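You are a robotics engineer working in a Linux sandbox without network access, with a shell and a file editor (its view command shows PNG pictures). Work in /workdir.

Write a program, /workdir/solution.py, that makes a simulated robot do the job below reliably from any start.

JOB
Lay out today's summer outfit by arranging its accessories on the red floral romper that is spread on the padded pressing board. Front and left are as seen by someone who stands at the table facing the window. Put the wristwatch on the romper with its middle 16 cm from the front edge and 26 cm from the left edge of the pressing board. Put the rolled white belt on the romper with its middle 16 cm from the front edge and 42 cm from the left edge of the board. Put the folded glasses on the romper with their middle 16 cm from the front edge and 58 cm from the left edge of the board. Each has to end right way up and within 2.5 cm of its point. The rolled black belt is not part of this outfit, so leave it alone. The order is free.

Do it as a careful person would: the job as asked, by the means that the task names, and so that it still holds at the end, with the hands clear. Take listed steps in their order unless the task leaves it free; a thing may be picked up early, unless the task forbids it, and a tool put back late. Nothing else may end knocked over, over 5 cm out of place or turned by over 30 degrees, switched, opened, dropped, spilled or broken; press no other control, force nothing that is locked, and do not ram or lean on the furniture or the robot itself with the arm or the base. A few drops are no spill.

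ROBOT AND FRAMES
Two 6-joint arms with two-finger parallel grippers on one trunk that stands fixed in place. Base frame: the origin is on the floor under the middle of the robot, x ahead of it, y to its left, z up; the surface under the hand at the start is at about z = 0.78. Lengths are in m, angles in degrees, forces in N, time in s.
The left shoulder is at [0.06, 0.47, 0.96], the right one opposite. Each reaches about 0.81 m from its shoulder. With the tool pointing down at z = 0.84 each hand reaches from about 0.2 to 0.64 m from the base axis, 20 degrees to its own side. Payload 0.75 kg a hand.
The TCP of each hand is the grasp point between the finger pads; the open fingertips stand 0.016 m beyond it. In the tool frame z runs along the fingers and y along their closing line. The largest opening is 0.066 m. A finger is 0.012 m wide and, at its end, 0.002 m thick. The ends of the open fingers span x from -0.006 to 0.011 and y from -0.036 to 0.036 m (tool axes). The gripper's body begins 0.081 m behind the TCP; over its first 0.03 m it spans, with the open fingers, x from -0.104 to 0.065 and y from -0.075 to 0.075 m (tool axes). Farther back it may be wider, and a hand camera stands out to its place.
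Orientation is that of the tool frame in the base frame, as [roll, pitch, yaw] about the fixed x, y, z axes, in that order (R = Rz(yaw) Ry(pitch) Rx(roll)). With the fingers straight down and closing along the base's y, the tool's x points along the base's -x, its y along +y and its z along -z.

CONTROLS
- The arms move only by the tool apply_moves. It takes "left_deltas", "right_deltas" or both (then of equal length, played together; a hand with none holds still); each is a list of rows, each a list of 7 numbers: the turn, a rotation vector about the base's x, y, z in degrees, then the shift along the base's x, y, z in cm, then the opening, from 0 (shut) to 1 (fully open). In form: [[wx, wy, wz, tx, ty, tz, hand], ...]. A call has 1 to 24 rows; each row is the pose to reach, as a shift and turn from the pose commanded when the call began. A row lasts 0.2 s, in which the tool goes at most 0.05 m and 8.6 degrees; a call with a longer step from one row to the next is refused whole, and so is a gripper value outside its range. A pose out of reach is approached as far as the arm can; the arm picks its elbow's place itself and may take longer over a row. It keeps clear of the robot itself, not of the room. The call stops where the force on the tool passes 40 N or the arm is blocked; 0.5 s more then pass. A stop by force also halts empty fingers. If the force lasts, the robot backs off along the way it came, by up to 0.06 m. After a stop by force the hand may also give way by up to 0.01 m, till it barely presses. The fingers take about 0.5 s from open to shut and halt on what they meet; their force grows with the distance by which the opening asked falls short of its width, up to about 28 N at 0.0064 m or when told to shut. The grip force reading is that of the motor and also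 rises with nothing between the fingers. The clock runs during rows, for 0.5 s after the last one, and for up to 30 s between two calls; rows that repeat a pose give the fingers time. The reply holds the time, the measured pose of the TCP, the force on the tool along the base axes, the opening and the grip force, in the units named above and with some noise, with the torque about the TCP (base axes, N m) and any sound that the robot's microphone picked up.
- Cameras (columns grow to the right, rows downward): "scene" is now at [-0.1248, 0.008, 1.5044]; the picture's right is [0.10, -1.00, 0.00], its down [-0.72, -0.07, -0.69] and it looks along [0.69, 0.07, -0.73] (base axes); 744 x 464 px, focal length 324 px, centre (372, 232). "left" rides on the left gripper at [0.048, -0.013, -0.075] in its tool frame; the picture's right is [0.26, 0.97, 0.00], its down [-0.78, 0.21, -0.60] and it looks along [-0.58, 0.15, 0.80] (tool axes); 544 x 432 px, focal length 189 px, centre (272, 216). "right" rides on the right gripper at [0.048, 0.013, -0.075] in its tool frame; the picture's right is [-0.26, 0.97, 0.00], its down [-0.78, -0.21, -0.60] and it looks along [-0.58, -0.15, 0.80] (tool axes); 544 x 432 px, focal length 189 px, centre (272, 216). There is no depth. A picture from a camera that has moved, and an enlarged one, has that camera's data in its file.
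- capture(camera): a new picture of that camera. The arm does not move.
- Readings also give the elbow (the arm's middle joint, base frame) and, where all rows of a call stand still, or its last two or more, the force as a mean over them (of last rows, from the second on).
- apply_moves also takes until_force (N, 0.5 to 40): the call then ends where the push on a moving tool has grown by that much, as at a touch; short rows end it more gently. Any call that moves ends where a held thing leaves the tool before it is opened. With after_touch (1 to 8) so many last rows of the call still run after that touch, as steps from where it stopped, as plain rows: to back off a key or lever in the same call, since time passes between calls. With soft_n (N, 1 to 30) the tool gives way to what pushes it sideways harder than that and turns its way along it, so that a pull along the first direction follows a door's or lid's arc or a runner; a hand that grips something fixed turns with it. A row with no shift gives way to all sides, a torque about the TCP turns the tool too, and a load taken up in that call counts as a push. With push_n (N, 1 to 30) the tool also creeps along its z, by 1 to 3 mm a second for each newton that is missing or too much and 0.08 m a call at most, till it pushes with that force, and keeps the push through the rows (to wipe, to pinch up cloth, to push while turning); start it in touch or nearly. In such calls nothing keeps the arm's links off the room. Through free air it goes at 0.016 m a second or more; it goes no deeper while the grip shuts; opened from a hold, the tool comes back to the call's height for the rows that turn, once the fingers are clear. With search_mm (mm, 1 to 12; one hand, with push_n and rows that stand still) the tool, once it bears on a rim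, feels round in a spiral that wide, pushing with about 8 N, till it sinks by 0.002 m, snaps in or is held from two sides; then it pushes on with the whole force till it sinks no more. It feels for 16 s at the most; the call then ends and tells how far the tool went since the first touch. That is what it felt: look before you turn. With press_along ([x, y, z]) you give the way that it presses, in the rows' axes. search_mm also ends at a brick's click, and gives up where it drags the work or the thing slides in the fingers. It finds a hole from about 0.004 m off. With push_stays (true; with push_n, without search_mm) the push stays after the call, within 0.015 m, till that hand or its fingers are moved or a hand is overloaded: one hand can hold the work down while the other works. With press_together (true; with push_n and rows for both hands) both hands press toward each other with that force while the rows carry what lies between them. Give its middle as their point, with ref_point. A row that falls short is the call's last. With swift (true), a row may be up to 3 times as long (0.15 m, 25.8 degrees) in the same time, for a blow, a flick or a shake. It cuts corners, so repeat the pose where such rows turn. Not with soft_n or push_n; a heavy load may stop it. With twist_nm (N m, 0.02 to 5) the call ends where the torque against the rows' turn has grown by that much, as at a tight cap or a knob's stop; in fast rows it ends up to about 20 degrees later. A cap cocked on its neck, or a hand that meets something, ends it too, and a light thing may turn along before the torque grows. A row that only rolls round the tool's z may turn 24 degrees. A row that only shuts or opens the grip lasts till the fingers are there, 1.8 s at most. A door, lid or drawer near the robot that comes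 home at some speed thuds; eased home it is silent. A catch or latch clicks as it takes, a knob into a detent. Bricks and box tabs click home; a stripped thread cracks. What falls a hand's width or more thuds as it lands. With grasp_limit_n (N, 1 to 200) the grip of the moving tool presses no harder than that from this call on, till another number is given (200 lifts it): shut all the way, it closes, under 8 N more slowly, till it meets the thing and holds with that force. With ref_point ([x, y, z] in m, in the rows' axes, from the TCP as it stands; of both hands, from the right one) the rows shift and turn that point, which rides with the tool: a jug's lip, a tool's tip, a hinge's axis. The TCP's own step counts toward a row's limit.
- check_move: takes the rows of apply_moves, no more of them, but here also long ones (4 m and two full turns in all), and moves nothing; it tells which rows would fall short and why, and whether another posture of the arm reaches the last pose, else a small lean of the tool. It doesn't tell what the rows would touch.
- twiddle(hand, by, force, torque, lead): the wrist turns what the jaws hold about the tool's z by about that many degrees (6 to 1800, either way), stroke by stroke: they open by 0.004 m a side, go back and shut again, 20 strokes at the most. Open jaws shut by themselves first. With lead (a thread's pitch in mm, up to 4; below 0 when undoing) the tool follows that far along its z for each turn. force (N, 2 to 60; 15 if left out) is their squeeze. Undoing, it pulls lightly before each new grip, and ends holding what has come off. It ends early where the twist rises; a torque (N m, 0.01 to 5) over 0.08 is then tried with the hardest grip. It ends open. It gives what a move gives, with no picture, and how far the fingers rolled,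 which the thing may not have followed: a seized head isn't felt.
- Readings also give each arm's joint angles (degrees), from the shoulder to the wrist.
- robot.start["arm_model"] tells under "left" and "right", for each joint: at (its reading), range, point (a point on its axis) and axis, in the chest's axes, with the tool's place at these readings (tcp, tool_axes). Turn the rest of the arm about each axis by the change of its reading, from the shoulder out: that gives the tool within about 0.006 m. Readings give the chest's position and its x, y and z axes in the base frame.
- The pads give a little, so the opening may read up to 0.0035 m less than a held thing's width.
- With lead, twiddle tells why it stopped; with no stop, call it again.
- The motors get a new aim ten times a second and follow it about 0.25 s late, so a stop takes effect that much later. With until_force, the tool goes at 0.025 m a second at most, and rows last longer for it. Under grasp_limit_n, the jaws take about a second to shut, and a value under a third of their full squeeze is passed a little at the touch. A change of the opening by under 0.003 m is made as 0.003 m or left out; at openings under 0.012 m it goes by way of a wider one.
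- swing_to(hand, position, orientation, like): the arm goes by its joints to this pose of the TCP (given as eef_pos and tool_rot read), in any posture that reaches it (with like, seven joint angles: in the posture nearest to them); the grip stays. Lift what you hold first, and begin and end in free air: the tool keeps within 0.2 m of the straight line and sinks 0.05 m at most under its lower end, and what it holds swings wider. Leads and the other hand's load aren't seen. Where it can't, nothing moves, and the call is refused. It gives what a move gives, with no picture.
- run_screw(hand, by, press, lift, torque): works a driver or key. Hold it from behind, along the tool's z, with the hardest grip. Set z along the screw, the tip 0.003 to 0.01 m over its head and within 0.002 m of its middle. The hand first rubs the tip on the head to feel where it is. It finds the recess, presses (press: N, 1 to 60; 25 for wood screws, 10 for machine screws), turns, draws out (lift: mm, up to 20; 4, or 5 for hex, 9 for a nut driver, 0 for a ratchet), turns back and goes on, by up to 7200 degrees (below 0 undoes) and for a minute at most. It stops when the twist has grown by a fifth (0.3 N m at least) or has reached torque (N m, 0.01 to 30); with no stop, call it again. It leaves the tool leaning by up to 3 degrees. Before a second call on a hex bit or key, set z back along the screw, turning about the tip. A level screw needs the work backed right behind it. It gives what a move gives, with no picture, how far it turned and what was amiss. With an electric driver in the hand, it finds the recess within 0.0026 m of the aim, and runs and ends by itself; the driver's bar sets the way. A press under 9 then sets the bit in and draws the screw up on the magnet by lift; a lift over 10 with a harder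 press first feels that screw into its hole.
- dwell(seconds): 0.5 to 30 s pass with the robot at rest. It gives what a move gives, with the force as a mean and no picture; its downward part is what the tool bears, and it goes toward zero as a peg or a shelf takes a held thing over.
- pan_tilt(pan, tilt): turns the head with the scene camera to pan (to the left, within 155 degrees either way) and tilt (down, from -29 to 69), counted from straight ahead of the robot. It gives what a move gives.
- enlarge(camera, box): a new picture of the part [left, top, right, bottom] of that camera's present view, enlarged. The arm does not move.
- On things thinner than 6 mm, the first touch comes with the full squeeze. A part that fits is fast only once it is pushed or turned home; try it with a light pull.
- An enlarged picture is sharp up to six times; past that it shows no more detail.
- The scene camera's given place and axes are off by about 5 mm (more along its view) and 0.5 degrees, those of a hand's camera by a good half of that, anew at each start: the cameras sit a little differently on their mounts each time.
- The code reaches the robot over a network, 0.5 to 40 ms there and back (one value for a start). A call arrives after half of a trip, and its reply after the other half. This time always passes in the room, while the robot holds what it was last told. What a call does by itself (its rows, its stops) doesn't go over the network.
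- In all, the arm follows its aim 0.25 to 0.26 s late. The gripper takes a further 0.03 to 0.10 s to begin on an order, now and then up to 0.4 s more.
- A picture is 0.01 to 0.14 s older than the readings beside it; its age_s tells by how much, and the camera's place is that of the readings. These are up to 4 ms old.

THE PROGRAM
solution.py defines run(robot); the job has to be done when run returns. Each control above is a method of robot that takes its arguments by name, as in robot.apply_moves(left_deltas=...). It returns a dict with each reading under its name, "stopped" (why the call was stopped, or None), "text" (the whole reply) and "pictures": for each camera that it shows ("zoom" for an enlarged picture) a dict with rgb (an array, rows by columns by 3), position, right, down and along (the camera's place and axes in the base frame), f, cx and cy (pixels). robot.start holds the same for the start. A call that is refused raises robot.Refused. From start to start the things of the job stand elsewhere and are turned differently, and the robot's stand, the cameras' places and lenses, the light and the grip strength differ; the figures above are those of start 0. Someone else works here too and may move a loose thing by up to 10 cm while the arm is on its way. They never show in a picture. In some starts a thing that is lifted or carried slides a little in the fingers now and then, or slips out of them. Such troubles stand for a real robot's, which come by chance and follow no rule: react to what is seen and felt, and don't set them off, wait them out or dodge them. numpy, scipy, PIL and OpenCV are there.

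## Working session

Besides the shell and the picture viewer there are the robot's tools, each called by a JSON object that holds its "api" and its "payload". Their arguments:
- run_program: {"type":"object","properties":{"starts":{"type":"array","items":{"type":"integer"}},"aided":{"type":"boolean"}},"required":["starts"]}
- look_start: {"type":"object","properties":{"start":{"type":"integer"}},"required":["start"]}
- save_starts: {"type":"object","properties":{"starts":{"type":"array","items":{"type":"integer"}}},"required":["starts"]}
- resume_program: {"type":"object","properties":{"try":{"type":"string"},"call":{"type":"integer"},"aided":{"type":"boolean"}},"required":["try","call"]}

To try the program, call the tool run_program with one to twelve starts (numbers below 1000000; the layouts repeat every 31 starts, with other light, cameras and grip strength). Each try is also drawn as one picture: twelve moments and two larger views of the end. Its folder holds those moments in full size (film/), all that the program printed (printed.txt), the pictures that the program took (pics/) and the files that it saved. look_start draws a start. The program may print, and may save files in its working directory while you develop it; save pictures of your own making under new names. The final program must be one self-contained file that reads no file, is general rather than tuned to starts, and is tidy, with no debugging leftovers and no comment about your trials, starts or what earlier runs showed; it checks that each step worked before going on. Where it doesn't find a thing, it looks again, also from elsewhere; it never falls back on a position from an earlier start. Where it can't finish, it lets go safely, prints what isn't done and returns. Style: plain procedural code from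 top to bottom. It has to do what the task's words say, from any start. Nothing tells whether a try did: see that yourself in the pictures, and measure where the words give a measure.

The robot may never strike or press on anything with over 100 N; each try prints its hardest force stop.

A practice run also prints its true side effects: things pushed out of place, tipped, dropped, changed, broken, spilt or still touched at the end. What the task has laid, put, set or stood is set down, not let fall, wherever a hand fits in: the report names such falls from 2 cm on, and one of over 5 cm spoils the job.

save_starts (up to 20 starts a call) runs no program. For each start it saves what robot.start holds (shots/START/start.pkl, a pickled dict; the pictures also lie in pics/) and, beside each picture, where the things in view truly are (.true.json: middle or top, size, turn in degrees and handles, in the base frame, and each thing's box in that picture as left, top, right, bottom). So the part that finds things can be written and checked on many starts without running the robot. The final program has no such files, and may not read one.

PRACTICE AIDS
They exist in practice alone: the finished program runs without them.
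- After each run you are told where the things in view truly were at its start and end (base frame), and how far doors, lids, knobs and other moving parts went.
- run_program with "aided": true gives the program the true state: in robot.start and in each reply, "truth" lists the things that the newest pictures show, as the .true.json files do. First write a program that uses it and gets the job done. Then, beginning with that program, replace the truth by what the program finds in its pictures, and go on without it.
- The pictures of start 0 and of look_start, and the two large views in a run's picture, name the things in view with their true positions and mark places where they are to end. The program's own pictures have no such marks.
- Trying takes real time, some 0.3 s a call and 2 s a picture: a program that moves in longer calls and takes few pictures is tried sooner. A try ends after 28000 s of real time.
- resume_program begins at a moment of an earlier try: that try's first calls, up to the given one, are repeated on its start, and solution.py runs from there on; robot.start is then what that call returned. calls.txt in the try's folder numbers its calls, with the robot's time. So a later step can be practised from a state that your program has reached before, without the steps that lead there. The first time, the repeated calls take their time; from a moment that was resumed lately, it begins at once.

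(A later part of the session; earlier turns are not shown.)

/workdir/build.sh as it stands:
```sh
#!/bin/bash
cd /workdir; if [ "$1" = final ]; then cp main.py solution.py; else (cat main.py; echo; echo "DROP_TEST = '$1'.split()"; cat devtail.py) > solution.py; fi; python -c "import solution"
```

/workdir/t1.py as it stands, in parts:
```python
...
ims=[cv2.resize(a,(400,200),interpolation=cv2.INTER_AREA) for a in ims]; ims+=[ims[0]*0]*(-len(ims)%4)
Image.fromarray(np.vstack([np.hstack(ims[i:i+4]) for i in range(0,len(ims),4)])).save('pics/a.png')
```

{"api": "run_program", "payload": {"starts": [1001,1002,1003,1004,1005,1006,1007,1008,1009,1010,1011,1012]}}

```text
start 1001: the program ran to its end; ended at 238 s after 216 calls; force stops 0; side effects: none; picture: runs/019_start1001/film.png
truly, at the start (base frame, m): white belt middle [0.302, -0.082, 0.799], turned 0.0 degrees; red floral romper middle [0.765, -0.074, 0.793], its own corners [[0.477, -0.44, 0.793], [1.052, -0.439, 0.793], [1.005, 0.283, 0.793], [0.526, 0.283, 0.793]], 100% lying open; folded glasses middle [0.36, -0.219, 0.801], turned 0.0 degrees; wristwatch middle [0.281, 0.151, 0.785], turned 90.0 degrees; rolled belt middle [0.35, -0.4, 0.799], turned 0.0 degrees
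truly, at the end (base frame, m): white belt middle [0.633, -0.073, 0.812], turned -4.0 degrees; red floral romper middle [0.765, -0.074, 0.793], its own corners [[0.477, -0.439, 0.793], [1.052, -0.439, 0.793], [1.005, 0.283, 0.793], [0.526, 0.282, 0.793]], 100% lying open; folded glasses middle [0.631, -0.227, 0.814], turned 15.0 degrees; wristwatch middle [0.63, 0.087, 0.799], turned 123.0 degrees; rolled belt middle [0.35, -0.4, 0.799], turned 0.0 degrees; left hasp middle [0.444, -0.79, 0.873], turned to 100.0 degrees (shut 0.0, open 100.0)
truly, parts that move: left table drawer slides from 0 (shut) to 340 (open) mm: 0 at the start, 0 to 0 on the way, 0 at the end; left hasp turns from 0 (shut) to 100 (open) degrees: 100 at the start, 100 to 100 on the way, 100 at the end; iron heat dial turns from 0 (shut) to 270 (open) degrees: 0 at the start, 0 to 0 on the way, 0 at the end

start 1002: the program ran to its end; ended at 201 s after 190 calls; force stops 0; side effects: none; picture: runs/019_start1002/film.png
truly, at the start (base frame, m): white belt middle [0.385, -0.044, 0.799], turned 0.0 degrees; red floral romper middle [0.765, -0.074, 0.793], its own corners [[0.477, -0.44, 0.793], [1.052, -0.439, 0.793], [1.005, 0.283, 0.793], [0.526, 0.283, 0.793]], 100% lying open; folded glasses middle [0.347, -0.32, 0.801], turned 0.0 degrees; wristwatch middle [0.394, 0.247, 0.785], turned 90.0 degrees; rolled belt middle [0.35, -0.4, 0.799], turned 0.0 degrees
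truly, at the end (base frame, m): white belt middle [0.629, -0.07, 0.812], turned -10.0 degrees; red floral romper middle [0.765, -0.074, 0.793], its own corners [[0.477, -0.437, 0.793], [1.052, -0.44, 0.793], [1.005, 0.283, 0.793], [0.526, 0.282, 0.793]], 100% lying open; folded glasses middle [0.631, -0.227, 0.814], turned 29.0 degrees; wristwatch middle [0.628, 0.095, 0.799], turned 129.0 degrees; rolled belt middle [0.35, -0.4, 0.799], turned 0.0 degrees; left hasp middle [0.444, -0.79, 0.873], turned to 100.0 degrees (shut 0.0, open 100.0)
truly, parts that move: left hasp turns from 0 (shut) to 100 (open) degrees: 100 at the start, 100 to 100 on the way, 100 at the end; left table drawer slides from 0 (shut) to 340 (open) mm: 0 at the start, 0 to 0 on the way, 0 at the end; iron heat dial turns from 0 (shut) to 270 (open) degrees: 0 at the start, 0 to 0 on the way, 0 at the end

start 1003: the program ran to its end; ended at 469 s after 449 calls; force stops 0; side effects: none; picture: runs/019_start1003/film.png
truly, at the start (base frame, m): white belt middle [0.325, -0.079, 0.799], turned 0.0 degrees; red floral romper middle [0.765, -0.074, 0.793], its own corners [[0.477, -0.44, 0.793], [1.052, -0.439, 0.793], [1.005, 0.283, 0.793], [0.526, 0.283, 0.793]], 100% lying open; folded glasses middle [0.375, -0.262, 0.801], turned 0.0 degrees; wristwatch middle [0.428, 0.256, 0.785], turned 90.0 degrees; rolled belt middle [0.35, -0.4, 0.799], turned 0.0 degrees
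truly, at the end (base frame, m): white belt middle [0.369, -0.074, 0.799], turned 3.0 degrees; red floral romper middle [0.765, -0.073, 0.793], its own corners [[0.476, -0.434, 0.793], [1.051, -0.439, 0.793], [1.004, 0.283, 0.793], [0.526, 0.283, 0.793]], 100% lying open; folded glasses middle [0.625, -0.233, 0.814], turned 17.0 degrees; wristwatch middle [0.626, 0.098, 0.799], turned 135.0 degrees; rolled belt middle [0.35, -0.4, 0.799], turned 0.0 degrees; left hasp middle [0.444, -0.79, 0.873], turned to 100.0 degrees (shut 0.0, open 100.0)
truly, parts that move: left hasp turns from 0 (shut) to 100 (open) degrees: 100 at the start, 100 to 100 on the way, 100 at the end; left table drawer slides from 0 (shut) to 340 (open) mm: 0 at the start, 0 to 0 on the way, 0 at the end; iron heat dial turns from 0 (shut) to 270 (open) degrees: 0 at the start, 0 to 0 on the way, 0 at the end
Not done: belt 25.8 cm off the point.

start 1004: the program ran to its end; ended at 178 s after 161 calls; force stops 0; side effects: none; picture: runs/019_start1004/film.png
truly, at the start (base frame, m): white belt middle [0.351, -0.118, 0.799], turned 0.0 degrees; red floral romper middle [0.765, -0.074, 0.793], its own corners [[0.477, -0.44, 0.793], [1.052, -0.439, 0.793], [1.005, 0.283, 0.793], [0.526, 0.283, 0.793]], 100% lying open; folded glasses middle [0.312, -0.232, 0.801], turned 0.0 degrees; wristwatch middle [0.324, 0.105, 0.785], turned 90.0 degrees; rolled belt middle [0.35, -0.4, 0.799], turned 0.0 degrees
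truly, at the end (base frame, m): white belt middle [0.62, -0.069, 0.812], turned 11.0 degrees; red floral romper middle [0.765, -0.074, 0.793], its own corners [[0.477, -0.437, 0.793], [1.052, -0.44, 0.793], [1.005, 0.283, 0.793], [0.526, 0.283, 0.793]], 100% lying open; folded glasses middle [0.622, -0.227, 0.814], turned 17.0 degrees; wristwatch middle [0.626, 0.096, 0.799], turned 131.0 degrees; rolled belt middle [0.35, -0.4, 0.799], turned 0.0 degrees; left hasp middle [0.444, -0.79, 0.873], turned to 100.0 degrees (shut 0.0, open 100.0)
truly, parts that move: left table drawer slides from 0 (shut) to 340 (open) mm: 0 at the start, 0 to 0 on the way, 0 at the end; left hasp turns from 0 (shut) to 100 (open) degrees: 100 at the start, 100 to 100 on the way, 100 at the end; iron heat dial turns from 0 (shut) to 270 (open) degrees: 0 at the start, 0 to 0 on the way, 0 at the end

start 1005: the program ran to its end; ended at 166 s after 156 calls; force stops 0; side effects: none; picture: runs/019_start1005/film.png
truly, at the start (base frame, m): white belt middle [0.322, -0.059, 0.799], turned 0.0 degrees; red floral romper middle [0.765, -0.074, 0.793], its own corners [[0.477, -0.44, 0.793], [1.052, -0.439, 0.793], [1.005, 0.283, 0.793], [0.526, 0.283, 0.793]], 100% lying open; folded glasses middle [0.299, -0.319, 0.801], turned 0.0 degrees; wristwatch middle [0.426, 0.17, 0.785], turned 90.0 degrees; rolled belt middle [0.35, -0.4, 0.799], turned 0.0 degrees
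truly, at the end (base frame, m): white belt middle [0.64, -0.073, 0.812], turned -7.0 degrees; red floral romper middle [0.764, -0.075, 0.793], its own corners [[0.477, -0.44, 0.793], [1.052, -0.438, 0.793], [1.002, 0.282, 0.793], [0.523, 0.279, 0.793]], 100% lying open; folded glasses middle [0.622, -0.227, 0.813], turned 28.0 degrees; wristwatch middle [0.627, 0.08, 0.799], turned 134.0 degrees; rolled belt middle [0.35, -0.4, 0.799], turned 0.0 degrees; left hasp middle [0.444, -0.79, 0.873], turned to 100.0 degrees (shut 0.0, open 100.0)
truly, parts that move: left hasp turns from 0 (shut) to 100 (open) degrees: 100 at the start, 100 to 100 on the way, 100 at the end; left table drawer slides from 0 (shut) to 340 (open) mm: 0 at the start, 0 to 0 on the way, 0 at the end; iron heat dial turns from 0 (shut) to 270 (open) degrees: 0 at the start, 0 to 0 on the way, 0 at the end

start 1006: the program ran to its end; ended at 220 s after 203 calls; force stops 0; side effects: none; picture: runs/019_start1006/film.png
truly, at the start (base frame, m): white belt middle [0.354, -0.19, 0.799], turned 0.0 degrees; red floral romper middle [0.765, -0.074, 0.793], its own corners [[0.477, -0.44, 0.793], [1.052, -0.439, 0.793], [1.005, 0.283, 0.793], [0.526, 0.283, 0.793]], 100% lying open; folded glasses middle [0.341, -0.271, 0.801], turned 0.0 degrees; wristwatch middle [0.281, 0.13, 0.785], turned 90.0 degrees; rolled belt middle [0.35, -0.4, 0.799], turned 0.0 degrees; iron heat dial middle [0.745, -0.585, 0.865], turned to 0.0 degrees (shut 0.0, open 270.0); iron middle [0.73, -0.585, 0.862], turned 0.0 degrees; silicone iron rest middle [0.73, -0.585, 0.783], turned 0.0 degrees; left hasp middle [0.444, -0.79, 0.873], turned to 100.0 degrees (shut 0.0, open 100.0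)
truly, at the end (base frame, m): white belt middle [0.641, -0.066, 0.812], turned 38.0 degrees; red floral romper middle [0.764, -0.074, 0.793], its own corners [[0.477, -0.438, 0.793], [1.051, -0.439, 0.793], [1.004, 0.282, 0.793], [0.526, 0.283, 0.793]], 100% lying open; folded glasses middle [0.622, -0.236, 0.814], turned 16.0 degrees; wristwatch middle [0.637, 0.088, 0.799], turned 143.0 degrees; rolled belt middle [0.35, -0.4, 0.799], turned 0.0 degrees; left hasp middle [0.444, -0.79, 0.873], turned to 100.0 degrees (shut 0.0, open 100.0)
truly, parts that move: iron heat dial turns from 0 (shut) to 270 (open) degrees: 0 at the start, 0 to 0 on the way, 0 at the end; left hasp turns from 0 (shut) to 100 (open) degrees: 100 at the start, 100 to 100 on the way, 100 at the end; left table drawer slides from 0 (shut) to 340 (open) mm: 0 at the start, 0 to 0 on the way, 0 at the end

start 1007: the program ran to its end; ended at 164 s after 143 calls; force stops 0; side effects: none; picture: runs/019_start1007/film.png
truly, at the start (base frame, m): white belt middle [0.348, -0.11, 0.799], turned 0.0 degrees; red floral romper middle [0.765, -0.074, 0.793], its own corners [[0.477, -0.44, 0.793], [1.052, -0.439, 0.793], [1.005, 0.283, 0.793], [0.526, 0.283, 0.793]], 100% lying open; folded glasses middle [0.33, -0.234, 0.801], turned 0.0 degrees; wristwatch middle [0.275, 0.186, 0.785], turned 90.0 degrees; rolled belt middle [0.35, -0.4, 0.799], turned 0.0 degrees
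truly, at the end (base frame, m): white belt middle [0.63, -0.074, 0.812], turned -3.0 degrees; red floral romper middle [0.765, -0.074, 0.793], its own corners [[0.476, -0.437, 0.793], [1.052, -0.44, 0.793], [1.005, 0.283, 0.793], [0.526, 0.283, 0.793]], 100% lying open; folded glasses middle [0.626, -0.237, 0.814], turned 15.0 degrees; wristwatch middle [0.624, 0.097, 0.799], turned 134.0 degrees; rolled belt middle [0.35, -0.4, 0.799], turned 0.0 degrees; left hasp middle [0.444, -0.79, 0.873], turned to 100.0 degrees (shut 0.0, open 100.0)
truly, parts that move: left table drawer slides from 0 (shut) to 340 (open) mm: 0 at the start, 0 to 0 on the way, 0 at the end; left hasp turns from 0 (shut) to 100 (open) degrees: 100 at the start, 100 to 100 on the way, 100 at the end; iron heat dial turns from 0 (shut) to 270 (open) degrees: 0 at the start, 0 to 0 on the way, 0 at the end

start 1008: the program ran to its end; ended at 197 s after 177 calls; force stops 0; side effects: none; picture: runs/019_start1008/film.png
truly, at the start (base frame, m): white belt middle [0.368, -0.141, 0.799], turned 0.0 degrees; red floral romper middle [0.765, -0.124, 0.793], its own corners [[0.477, -0.49, 0.793], [1.052, -0.489, 0.793], [1.005, 0.233, 0.793], [0.526, 0.233, 0.793]], 100% lying open; folded glasses middle [0.336, -0.321, 0.801], turned 0.0 degrees; wristwatch middle [0.375, 0.071, 0.785], turned 90.0 degrees; rolled belt middle [0.35, -0.45, 0.799], turned 0.0 degrees
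truly, at the end (base frame, m): white belt middle [0.636, -0.127, 0.812], turned -20.0 degrees; red floral romper middle [0.765, -0.124, 0.793], its own corners [[0.477, -0.489, 0.793], [1.052, -0.489, 0.793], [1.004, 0.232, 0.793], [0.526, 0.233, 0.793]], 100% lying open; folded glasses middle [0.627, -0.281, 0.814], turned 8.0 degrees; wristwatch middle [0.628, 0.039, 0.799], turned 131.0 degrees; rolled belt middle [0.35, -0.45, 0.799], turned 0.0 degrees; left hasp middle [0.444, -0.84, 0.873], turned to 100.0 degrees (shut 0.0, open 100.0)
truly, parts that move: left hasp turns from 0 (shut) to 100 (open) degrees: 100 at the start, 100 to 100 on the way, 100 at the end; iron heat dial turns from 0 (shut) to 270 (open) degrees: 0 at the start, 0 to 0 on the way, 0 at the end

start 1009: the program ran to its end; ended at 272 s after 243 calls; force stops 0; side effects: none; picture: runs/019_start1009/film.png
truly, at the start (base frame, m): white belt middle [0.367, -0.149, 0.799], turned 0.0 degrees; red floral romper middle [0.765, -0.074, 0.793], its own corners [[0.477, -0.44, 0.793], [1.052, -0.439, 0.793], [1.005, 0.283, 0.793], [0.526, 0.283, 0.793]], 100% lying open; folded glasses middle [0.345, -0.307, 0.801], turned 0.0 degrees; wristwatch middle [0.251, 0.134, 0.785], turned 90.0 degrees; rolled belt middle [0.35, -0.4, 0.799], turned 0.0 degrees; iron heat dial middle [0.745, -0.585, 0.865], turned to 0.0 degrees (shut 0.0, open 270.0); iron middle [0.73, -0.585, 0.862], turned 0.0 degrees
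truly, at the end (base frame, m): white belt middle [0.631, -0.073, 0.812], turned -15.0 degrees; red floral romper middle [0.765, -0.073, 0.793], its own corners [[0.477, -0.437, 0.793], [1.052, -0.44, 0.793], [1.005, 0.283, 0.793], [0.526, 0.282, 0.793]], 100% lying open; folded glasses middle [0.629, -0.223, 0.814], turned 15.0 degrees; wristwatch middle [0.632, 0.09, 0.799], turned 128.0 degrees; rolled belt middle [0.35, -0.4, 0.799], turned 0.0 degrees; left hasp middle [0.444, -0.79, 0.873], turned to 100.0 degrees (shut 0.0, open 100.0)
truly, parts that move: iron heat dial turns from 0 (shut) to 270 (open) degrees: 0 at the start, 0 to 0 on the way, 0 at the end; left table drawer slides from 0 (shut) to 340 (open) mm: 0 at the start, 0 to 0 on the way, 0 at the end; left hasp turns from 0 (shut) to 100 (open) degrees: 100 at the start, 100 to 100 on the way, 100 at the end

start 1010: the program ran to its end; ended at 189 s after 164 calls; force stops 0; side effects: none; picture: runs/019_start1010/film.png
truly, at the start (base frame, m): white belt middle [0.377, -0.088, 0.799], turned 0.0 degrees; red floral romper middle [0.765, -0.074, 0.793], its own corners [[0.477, -0.44, 0.793], [1.052, -0.439, 0.793], [1.005, 0.283, 0.793], [0.526, 0.283, 0.793]], 100% lying open; folded glasses middle [0.254, -0.2, 0.801], turned 0.0 degrees; wristwatch middle [0.346, 0.162, 0.785], turned 90.0 degrees; rolled belt middle [0.35, -0.4, 0.799], turned 0.0 degrees
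truly, at the end (base frame, m): white belt middle [0.627, -0.07, 0.812], turned -2.0 degrees; red floral romper middle [0.765, -0.074, 0.793], its own corners [[0.477, -0.44, 0.793], [1.052, -0.439, 0.793], [1.004, 0.282, 0.793], [0.526, 0.283, 0.793]], 100% lying open; folded glasses middle [0.626, -0.231, 0.814], turned 15.0 degrees; wristwatch middle [0.632, 0.094, 0.799], turned 136.0 degrees; rolled belt middle [0.35, -0.4, 0.799], turned 0.0 degrees; left hasp middle [0.444, -0.79, 0.873], turned to 100.0 degrees (shut 0.0, open 100.0)
truly, parts that move: left hasp turns from 0 (shut) to 100 (open) degrees: 100 at the start, 100 to 100 on the way, 100 at the end; left table drawer slides from 0 (shut) to 340 (open) mm: 0 at the start, 0 to 0 on the way, 0 at the end; middle table drawer slides from 0 (shut) to 340 (open) mm: 0 at the start, 0 to 0 on the way, 0 at the end; iron heat dial turns from 0 (shut) to 270 (open) degrees: 0 at the start, 0 to 0 on the way, 0 at the end

start 1011: the program ran to its end; ended at 229 s after 198 calls; force stops 0; side effects: none; picture: runs/019_start1011/film.png
truly, at the start (base frame, m): white belt middle [0.365, -0.116, 0.799], turned 0.0 degrees; red floral romper middle [0.765, -0.074, 0.793], its own corners [[0.477, -0.44, 0.793], [1.052, -0.439, 0.793], [1.005, 0.283, 0.793], [0.526, 0.283, 0.793]], 100% lying open; folded glasses middle [0.346, -0.216, 0.801], turned 0.0 degrees; wristwatch middle [0.296, 0.158, 0.785], turned 90.0 degrees; rolled belt middle [0.35, -0.4, 0.799], turned 0.0 degrees
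truly, at the end (base frame, m): white belt middle [0.631, -0.079, 0.812], turned 10.0 degrees; red floral romper middle [0.765, -0.074, 0.793], its own corners [[0.477, -0.438, 0.793], [1.052, -0.439, 0.793], [1.005, 0.283, 0.793], [0.526, 0.283, 0.793]], 100% lying open; folded glasses middle [0.626, -0.237, 0.814], turned 9.0 degrees; wristwatch middle [0.628, 0.084, 0.799], turned 127.0 degrees; rolled belt middle [0.35, -0.4, 0.799], turned 0.0 degrees; left hasp middle [0.444, -0.79, 0.873], turned to 100.0 degrees (shut 0.0, open 100.0)
truly, parts that move: left table drawer slides from 0 (shut) to 340 (open) mm: 0 at the start, 0 to 0 on the way, 0 at the end; left hasp turns from 0 (shut) to 100 (open) degrees: 100 at the start, 100 to 100 on the way, 100 at the end; iron heat dial turns from 0 (shut) to 270 (open) degrees: 0 at the start, 0 to 0 on the way, 0 at the end

start 1012: the program ran to its end; ended at 180 s after 166 calls; force stops 0; side effects: none; picture: runs/019_start1012/film.png
truly, at the start (base frame, m): white belt middle [0.341, -0.09, 0.799], turned 0.0 degrees; red floral romper middle [0.765, -0.074, 0.793], its own corners [[0.477, -0.44, 0.793], [1.052, -0.439, 0.793], [1.005, 0.283, 0.793], [0.526, 0.283, 0.793]], 100% lying open; folded glasses middle [0.345, -0.306, 0.801], turned 0.0 degrees; wristwatch middle [0.416, 0.225, 0.785], turned 90.0 degrees; rolled belt middle [0.35, -0.4, 0.799], turned 0.0 degrees
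truly, at the end (base frame, m): white belt middle [0.633, -0.081, 0.812], turned -8.0 degrees; red floral romper middle [0.765, -0.074, 0.793], its own corners [[0.477, -0.439, 0.793], [1.052, -0.439, 0.793], [1.005, 0.283, 0.793], [0.526, 0.283, 0.793]], 100% lying open; folded glasses middle [0.626, -0.237, 0.814], turned 7.0 degrees; wristwatch middle [0.633, 0.093, 0.799], turned 136.0 degrees; rolled belt middle [0.35, -0.4, 0.799], turned 0.0 degrees; left hasp middle [0.444, -0.79, 0.873], turned to 100.0 degrees (shut 0.0, open 100.0)
truly, parts that move: left hasp turns from 0 (shut) to 100 (open) degrees: 100 at the start, 100 to 100 on the way, 100 at the end; left table drawer slides from 0 (shut) to 340 (open) mm: 0 at the start, 0 to 0 on the way, 0 at the end; iron heat dial turns from 0 (shut) to 270 (open) degrees: 0 at the start, 0 to 0 on the way, 0 at the end
```

```bash
cd /workdir && md5sum solution.py main.py final_v1.py; for s in 1003; do echo "== $s"; awk '{k=$4; if (k=="apply_moves") k="m"; else if (k=="enlarge") k="e"; else if (k=="check_move") k="C"; else if (k=="capture") k=""; else if (k=="pan_tilt") k="\n  ["$1"@"$2"] "; printf "%s", k}' runs/019_start$s/calls.txt; echo; done; ls runs/019_start1003/pics | wc -l; ls runs/019_start1003/pics | grep png | tr '\n' ' '
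```

```text
0231e6c1aaabf8612c662df8367cb8c1  solution.py
0231e6c1aaabf8612c662df8367cb8c1  main.py
0231e6c1aaabf8612c662df8367cb8c1  final_v1.py
== 1003
emeeme
  [7@6.1] eeeeeeCmmemmmemmmemmmmmmmmemmmmmmmmmmmmmmmmmmmmm
  [57@57.2] eeeeCmmemmmememmmmmemmmmmmm
  [86@89.6] eeeeCmmemmmemmmemmmmmmmmmmmmmemmmmmmmmmmmmmmmmmmmmm
  [139@145.2] eeeeCmmemmmemmmemmmmmemmmmmmm
  [170@179.4] eeeeCmmemmmemmmemmmemmmmmmemmmmmmm
  [206@216.4] eeeeCmmemmmemmmemmmmmemmmmmmm
  [237@250.2] eeeeCmmemmmemmmmmemmmmmmm
  [264@280.1] eeeeCmmemmmemmmemmmemmmmmmmemmmmmmmm
  [302@317.6] eeeeCmmemmmemmmemmemmmmmmemmmmmmm
  [337@353.4] eeeeCmmemmmemmmemmemmmmmmmemmmmmmm
  [373@390.3] eeeeCmmemmmemmmemmmmmmmemmmmmmm
  [406@424.6] eeeeCmmemmmemmmemmmemmmmmmmemmmmmmmm
  [444@462.8] eeee
252
000_left.png 000_right.png 000_scene.png 001_zoom.png 003_zoom.png 004_zoom.png 006_zoom.png 009_scene.png 010_zoom.png 011_zoom.png 012_zoom.png 013_zoom.png 014_zoom.png 016_zoom.png 021_zoom.png 026_zoom.png 030_zoom.png 041_zoom.png 068_scene.png 069_zoom.png 070_zoom.png 071_zoom.png 072_zoom.png 078_zoom.png 082_zoom.png 085_zoom.png 091_zoom.png 102_scene.png 103_zoom.png 104_zoom.png 105_zoom.png 106_zoom.png 112_zoom.png 116_zoom.png 121_zoom.png 137_zoom.png 163_scene.png 164_zoom.png 165_zoom.png 166_zoom.png 167_zoom.png 172_zoom.png 176_zoom.png 181_zoom.png 187_zoom.png 197_scene.png 198_zoom.png 199_zoom.png 200_zoom.png 201_zoom.png 206_zoom.png 210_zoom.png 214_zoom.png 219_zoom.png 226_zoom.png 236_scene.png 237_zoom.png 238_zoom.png 239_zoom.png 240_zoom.png 245_zoom.png 249_zoom.png 253_zoom.png 259_zoom.png 269_scene.png 270_zoom.png 271_zoom.png 272_zoom.png 273_zoom.png 277_zoom.png 282_zoom.png 288_zoom.png 298_scene.png 299_zoom.png 300_zoom.png 301_zoom.png 302_zoom.png 306_zoom.png 311_zoom.png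 315_zoom.png 319_zoom.png 327_zoom.png 338_scene.png 339_zoom.png 340_zoom.png 341_zoom.png 342_zoom.png 346_zoom.png 350_zoom.png 355_zoom.png 358_zoom.png 365_zoom.png 375_scene.png 376_zoom.png 377_zoom.png 378_zoom.png 379_zoom.png 383_zoom.png 387_zoom.png 392_zoom.png 395_zoom.png 403_zoom.png 412_scene.png 413_zoom.png 414_zoom.png 415_zoom.png 416_zoom.png 420_zoom.png 424_zoom.png 428_zoom.png 437_zoom.png 446_scene.png 447_zoom.png 448_zoom.png 449_zoom.png 450_zoom.png 454_zoom.png 458_zoom.png 462_zoom.png 466_zoom.png 475_zoom.png 485_scene.png 486_zoom.png 487_zoom.png 488_zoom.png 489_zoom.png 
```

View /workdir/runs/019_start1003/film.png

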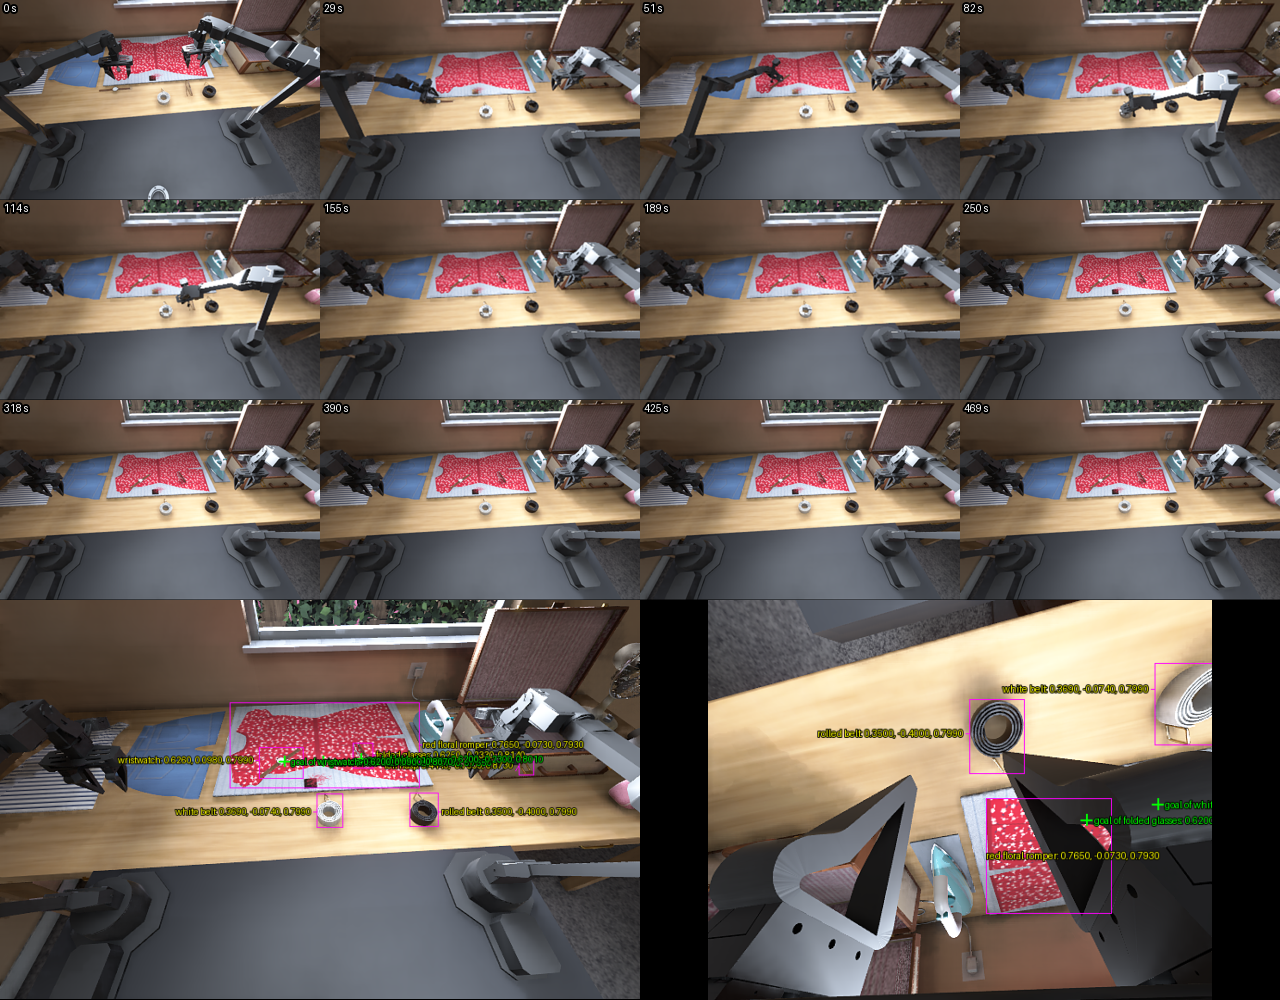

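```bash
cd /workdir && python - <<'EOF'
import cv2, numpy as np
names = ['085','091','181','187','219','226','253','259','282','288','319','327']
ims=[]
for n in names:
    im=cv2.imread(f'runs/019_start1003/pics/{n}_zoom.png')
    s=min(400/im.shape[1],330/im.shape[0]); im=cv2.resize(im,None,fx=s,fy=s,interpolation=cv2.INTER_AREA)
    c=np.zeros((330,400,3),np.uint8); c[:im.shape[0],:im.shape[1]]=im; cv2.putText(c,n,(5,20),0,0.7,(0,0,255),2); ims.append(c)
cv2.imwrite('pics/a.png',np.vstack([np.hstack(ims[i:i+4]) for i in range(0,12,4)]))
EOF
sed -n 76,86p runs/019_start1003/calls.txt; ./build.sh
```

```text
76 79.7 s apply_moves
77 80.4 s apply_moves
78 80.4 s enlarge
79 82.0 s apply_moves
80 82.7 s apply_moves
81 83.5 s apply_moves
82 84.2 s apply_moves
83 84.9 s apply_moves
84 86.2 s apply_moves
85 88.5 s apply_moves
86 89.6 s pan_tilt
```

View /workdir/pics/a.png

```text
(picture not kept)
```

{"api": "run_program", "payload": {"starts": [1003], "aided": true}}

```text
start 1003: the program ran to its end; ended at 485 s after 466 calls; force stops 0; side effects: none; picture: runs/020_start1003/film.png
truly, at the start (base frame, m): white belt middle [0.325, -0.079, 0.799], turned 0.0 degrees; red floral romper middle [0.765, -0.074, 0.793], its own corners [[0.477, -0.44, 0.793], [1.052, -0.439, 0.793], [1.005, 0.283, 0.793], [0.526, 0.283, 0.793]], 100% lying open; folded glasses middle [0.375, -0.262, 0.801], turned 0.0 degrees; wristwatch middle [0.428, 0.256, 0.785], turned 90.0 degrees; rolled belt middle [0.35, -0.4, 0.799], turned 0.0 degrees
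truly, at the end (base frame, m): white belt middle [0.372, -0.072, 0.799], turned 5.0 degrees; red floral romper middle [0.765, -0.073, 0.793], its own corners [[0.477, -0.436, 0.793], [1.051, -0.439, 0.793], [1.005, 0.283, 0.793], [0.526, 0.282, 0.793]], 100% lying open; folded glasses middle [0.624, -0.231, 0.814], turned 14.0 degrees; wristwatch middle [0.623, 0.097, 0.799], turned 135.0 degrees; rolled belt middle [0.35, -0.4, 0.799], turned 0.0 degrees; left hasp middle [0.444, -0.79, 0.873], turned to 100.0 degrees (shut 0.0, open 100.0)
truly, parts that move: left hasp turns from 0 (shut) to 100 (open) degrees: 100 at the start, 100 to 100 on the way, 100 at the end; left table drawer slides from 0 (shut) to 340 (open) mm: 0 at the start, 0 to 0 on the way, 0 at the end; iron heat dial turns from 0 (shut) to 270 (open) degrees: 0 at the start, 0 to 0 on the way, 0 at the end
Not done: belt 25.5 cm off the point.
takes 13 failed 11 ['survey: scene watch miss 9 [-5.  7.] belt miss 255 [-255.   -1.] glasses miss 4 [-2. -3.] missing []']
```

```bash
cd /workdir; grep '^calib' runs/020_start1003/log.txt; awk '/^make_plan: belt/{n++} n>=1 && n<=2' runs/020_start1003/log.txt | grep -v '^examine\|pic\|^find_board\|^> ' | awk '/^make_plan: glasses/{skip=1} /^make_plan: belt/{skip=0} !skip' | cut -c1-200
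```

```text
calibrate_hand: [ 0.0029 -0.0007 -0.0056]
calibrate_hand: [-0.0041  0.0006  0.0151]
make_plan: belt right point [ 0.0104 -0.0267  0.044 ] z [ 0.483   0.1294 -0.866 ] az 15 turn 0 strain 0.00 0.78 clear 101 92
    #33 t43 r cmd [-13.5 361.2 -93.3] got [-15.5 356.6 -92.8] at [0.2848, -0.1136, 0.9273] F[-4.5, -12.6, 0.7] o 0.0539 j6 47.0  
    #34 t44 r cmd [  2.    4.6 -50.5] got [  2.8  10.5 -42.8] at [0.2876, -0.1031, 0.8845] F[-0.9, 3.7, 5.7] o 0.0539 j6 39.5  
hand_look: belt m 0.86 [ 0.314  -0.0595  0.7724  0.2808  0.      0.    ] change [ 8.3 14.8 -7.6  0. ] vs true [ 8.6 18.6 -6.6] yaw 0 tilt 1.0
    #36 t46 r cmd [ 22.2  12.9 -47. ] got [ 19.3   6.4 -52.1] at [0.3069, -0.0967, 0.8324] F[-6.2, -11.9, 3.8] o 0.0539 j6 34.1  
    #37 t46 r cmd [2.9 6.5 5.1] got [3.8 7.9 4.6] at [0.3107, -0.0888, 0.837] F[-5.1, -14.3, 2.3] o 0.0539 j6 34.6  
hand_look: belt m 1.04 [ 0.313  -0.0618  0.7698  0.2808  0.      0.    ] change [-1.1 -2.3 -2.6  0. ] vs true [ 7.6 16.3 -9.2] yaw 0 tilt 1.0
    #39 t48 r cmd [-2.  -3.7 -2.1] got [ 1.8 -0.6  0.4] at [0.3125, -0.0894, 0.8374] F[2.4, 4.5, 5.9] o 0.0539 j6 34.6  
    #40 t48 r cmd [-3.8 -3.1 -2.5] got [-3.9 -2.8 -4.2] at [0.3086, -0.0922, 0.8332] F[1.5, 5.1, 2.2] o 0.0539 j6 34.2  
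hand_look: belt m 1.02 [ 0.3125 -0.0619  0.7698  0.2808  0.      0.    ] change [-0.5 -0.1  0.   0. ] vs true [ 7.1 16.2 -9.2] yaw 0 tilt 1.0
    #42 t50 r cmd [ 3.4  0.6 -3.7] got [ 0.2 -0.5 -2.4] at [0.3088, -0.0927, 0.8308] F[-2.1, -1.9, 5.6] o 0.0539 j6 33.6  
    #43 t51 r cmd [ 4.3  1.4 -2.9] got [ 3.7 -1.1 -4.7] at [0.3125, -0.0938, 0.8261] F[-6.1, -6.6, 5.7] o 0.0539 j6 33.0  
    #44 t51 r cmd [ 3.9  3.4 -2.8] got [ 3.6  2.3 -3.2] at [0.3161, -0.0915, 0.8229] F[-7.0, -12.4, 4.6] o 0.0539 j6 32.9  
    #45 t52 r cmd [ 3.1  1.9 -3.7] got [ 2.7  3.8 -0.1] at [0.3188, -0.0877, 0.8228] F[-8.3, -11.9, 10.1] o 0.0536 j6 32.6  
    #46 t53 r cmd [ 1.6 -1.6 -5.3] got [ 2.2  2.1 -0.5] at [0.321, -0.0856, 0.8223] F[-8.2, -10.9, 13.9] o 0.0536 j6 32.0  
creep: False left [ 2.  -3.  -8.5]
    #47 t54 r cmd [ 0.  0. 12.] got [-0.4 -1.1  0.3] at [0.3206, -0.0867, 0.8226] F[-1.3, -2.2, 0.2] o 0.0542 j6 32.7  
hand_look: belt m 0.85 [ 0.3231 -0.0556  0.7696  0.2808  0.      0.    ] change [10.6  6.3 -0.2  0. ] vs true [ 6.7 14.5 -9.4] yaw -4 tilt 1.0
    #49 t55 r cmd [ 0. -0. 10.] got [-1.3 -4.1  0.5] at [0.3193, -0.0908, 0.8231] F[0.0, -2.0, -5.5] o 0.0542 j6 34.1  
    #50 t56 r cmd [ 1.3  4.1 10. ] got [1.  0.6 4.3] at [0.3203, -0.0902, 0.8274] F[1.3, 2.5, -8.8] o 0.0539 j6 34.4  
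    #51 t56 r cmd [ 0.3  3.4 10. ] got [ 1.1  2.5 10.7] at [0.3214, -0.0877, 0.8381] F[0.8, 0.2, -9.1] o 0.0539 j6 34.4  
    #52 t57 r cmd [-0.8  0.9 10. ] got [-0.1  1.6  8.8] at [0.3213, -0.0861, 0.8469] F[0.0, -3.3, -9.7] o 0.0539 j6 35.5  
    #53 t58 r cmd [-0.7 -0.7  2.7] got [-1.6  1.5  2.9] at [0.3197, -0.0846, 0.8498] F[0.1, -2.0, -11.1] o 0.0539 j6 36.2  
creep: True left [ 0.9 -2.2 -1.2]
take: FAILED
    #54 t59 r cmd [-26.  -38.5  90.2] got [-20.5 -31.8  98.2] at [0.2992, -0.1164, 0.948] F[7.2, 12.6, -2.7] o 0.0539 j6 47.3  
    #55 t62 r cmd [   0.8 -353.6   72. ] got [  -3.  -353.3   83. ] at [0.2962, -0.4697, 1.031] F[-10.5, 1.4, -8.2] o 0.0539 j6 83.8  
survey: scene watch miss 283 [-250.  132.] belt miss 290 [-290.   -2.] glasses miss 253 [-251.  -32.] missing []
    #62 check 'every row is in reach'
make_plan: belt right point [ 0.0104 -0.0267  0.044 ] z [ 0.483   0.1294 -0.866 ] az 18 turn 0 strain 0.00 0.75 clear 120 71
    #160 t174 r cmd [   1.4  364.4 -115.8] got [   1.9  357.8 -117.5] at [0.2997, -0.1123, 0.9251] F[-4.1, -12.7, 0.5] o 0.0542 j6 44.5  
    #161 t175 r cmd [ -0.5   6.6 -48.3] got [  2.   13.1 -41.8] at [0.3017, -0.0992, 0.8833] F[2.4, 2.9, 6.8] o 0.0542 j6 37.2  
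hand_look: belt m 0.83 [ 0.3247 -0.0547  0.7721  3.2833  0.      0.    ] change [ 8.4 15.4 -7.9  0. ] vs true [ 8.3 19.5 -6.9] yaw 0 tilt 1.0
    #163 t177 r cmd [ 20.4  13.7 -46.1] got [ 15.8   8.8 -51.4] at [0.3175, -0.0904, 0.8319] F[-6.7, -11.5, 5.1] o 0.0542 j6 32.3  
    #164 t177 r cmd [4.6 4.9 5.3] got [4.6 6.9 4.3] at [0.3221, -0.0835, 0.8362] F[-6.3, -13.3, 2.2] o 0.0542 j6 32.3  
    #165 t178 r cmd [-0. -2.  1.] got [ 1.5 -0.8  0.1] at [0.3236, -0.0843, 0.8363] F[-1.6, -1.8, 2.3] o 0.0542 j6 32.4  
hand_look: belt m 0.96 [ 0.3234 -0.0569  0.7701  3.2833  0.      0.    ] change [-1.3 -2.2 -2.   0. ] vs true [ 7.  17.2 -8.9] yaw 0 tilt 1.0
    #167 t180 r cmd [-2.8 -3.5 -1.1] got [-0.7 -2.  -1.9] at [0.3229, -0.0863, 0.8344] F[5.0, 13.3, 2.8] o 0.0542 j6 32.2  
    #168 t180 r cmd [-2.1 -1.5  0.8] got [-1.9 -3.  -2. ] at [0.321, -0.0893, 0.8324] F[3.8, 9.7, -1.6] o 0.0542 j6 32.2  
    #169 t181 r cmd [-0.2  1.5  2.8] got [-2.1 -2.9 -2.1] at [0.3189, -0.0922, 0.8303] F[0.5, -2.1, -4.6] o 0.0542 j6 32.5  
hand_look: belt m 0.90 [ 0.3236 -0.0576  0.7701  3.2833  0.      0.    ] change [ 0.2 -0.7 -0.1  0. ] vs true [ 7.3 16.5 -8.9] yaw 0 tilt 1.0
    #171 t182 r cmd [2.1 3.7 4.8] got [1.7 0.6 1.3] at [0.3206, -0.0916, 0.8316] F[0.0, -1.9, -5.7] o 0.0542 j6 32.5  
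    #172 t183 r cmd [0.4 3.1 3.5] got [0.2 3.  1.9] at [0.3208, -0.0886, 0.8335] F[-2.0, -2.6, -8.8] o 0.0542 j6 32.5  
hand_look: belt m 0.92 [ 0.3236 -0.0574  0.77    3.2833  0.      0.    ] change [-0.   0.2 -0.   0. ] vs true [ 7.3 16.8 -9. ] yaw 0 tilt 1.0
    #174 t185 r cmd [ 3.6  1.5 -3.4] got [2.4 5.2 3.6] at [0.3232, -0.0834, 0.8371] F[-2.9, -4.1, -1.1] o 0.0542 j6 31.8  
    #175 t186 r cmd [ 0.9 -3.8 -6.5] got [3.6 0.4 1.7] at [0.3268, -0.083, 0.8388] F[-0.4, 1.4, 2.0] o 0.0542 j6 31.5  
    #176 t186 r cmd [-2.3 -4.1 -8.7] got [-0.7 -0.5 -2.2] at [0.3261, -0.0835, 0.8366] F[-0.2, 2.9, 5.1] o 0.0542 j6 31.4  
    #177 t187 r cmd [-0.9 -3.4 -7.6] got [ 0.1  0.2 -0.2] at [0.3262, -0.0833, 0.8364] F[1.5, 8.0, 12.7] o 0.0542 j6 31.2  
    #178 t188 r cmd [-0.9 -3.5 -7.6] got [-0.1 -0.1 -0.2] at [0.3261, -0.0834, 0.8362] F[-5.9, -7.1, 17.0] o 0.0542 j6 31.2  
creep: False left [  9.4  -0.1 -22.2]
    #179 t188 r cmd [ 0.  0. 12.] got [-2.1 -4.  -1.4] at [0.324, -0.0874, 0.8348] F[-1.8, 0.5, 6.8] o 0.0546 j6 32.3  
hand_look: belt m 0.94 [ 0.3231 -0.0577  0.77    3.2833  0.      0.    ] change [-0.6 -0.3 -0.   0. ] vs true [ 6.7 16.5 -9. ] yaw 0 tilt 1.0
    #181 t190 r cmd [ 0. -0. 10.] got [-2.  -6.3 -1.9] at [0.322, -0.0937, 0.8329] F[2.9, 6.7, -2.8] o 0.0542 j6 34.0  
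    #182 t190 r cmd [ 2.   6.3 10. ] got [0.1 0.6 0.2] at [0.3221, -0.0931, 0.8331] F[2.2, 9.3, -7.2] o 0.0542 j6 33.7  
    #183 t191 r cmd [ 1.9  5.7 10. ] got [1.9 3.3 6.4] at [0.324, -0.0898, 0.8395] F[0.3, -0.1, -8.1] o 0.0542 j6 33.5  
    #184 t192 r cmd [ 0.   2.4 10. ] got [1.3 3.7 9.6] at [0.3253, -0.0861, 0.8491] F[0.7, -0.1, -10.4] o 0.0542 j6 33.5  
    #185 t193 r cmd [-1.3 -1.3 10. ] got [-1.  -0.9 10.4] at [0.3243, -0.087, 0.8595] F[-1.0, -2.3, -10.1] o 0.0542 j6 35.4  
    #186 t194 r cmd [-0.3 -0.4  2.3] got [-0.1  0.6  1.7] at [0.3242, -0.0864, 0.8612] F[0.8, -1.2, -10.2] o 0.0542 j6 36.0  
creep: True left [-0.2 -1.  -0.4]
take: FAILED
    #187 t195 r cmd [-26.4 -38.4  78.8] got [-21.6 -30.3  88.7] at [0.3026, -0.1167, 0.9499] F[6.7, 13.9, -2.1] o 0.0542 j6 45.7  
    #188 t197 r cmd [  -2.6 -353.3   70.1] got [  -7.8 -352.7   78.9] at [0.2948, -0.4694, 1.0288] F[-10.6, 1.1, -8.6] o 0.0542 j6 83.4  
survey: scene watch miss 9 [-5.  7.] belt miss 290 [-290.   -3.] glasses miss 4 [-2. -3.] missing []
    #195 check 'every row is in reach'
```

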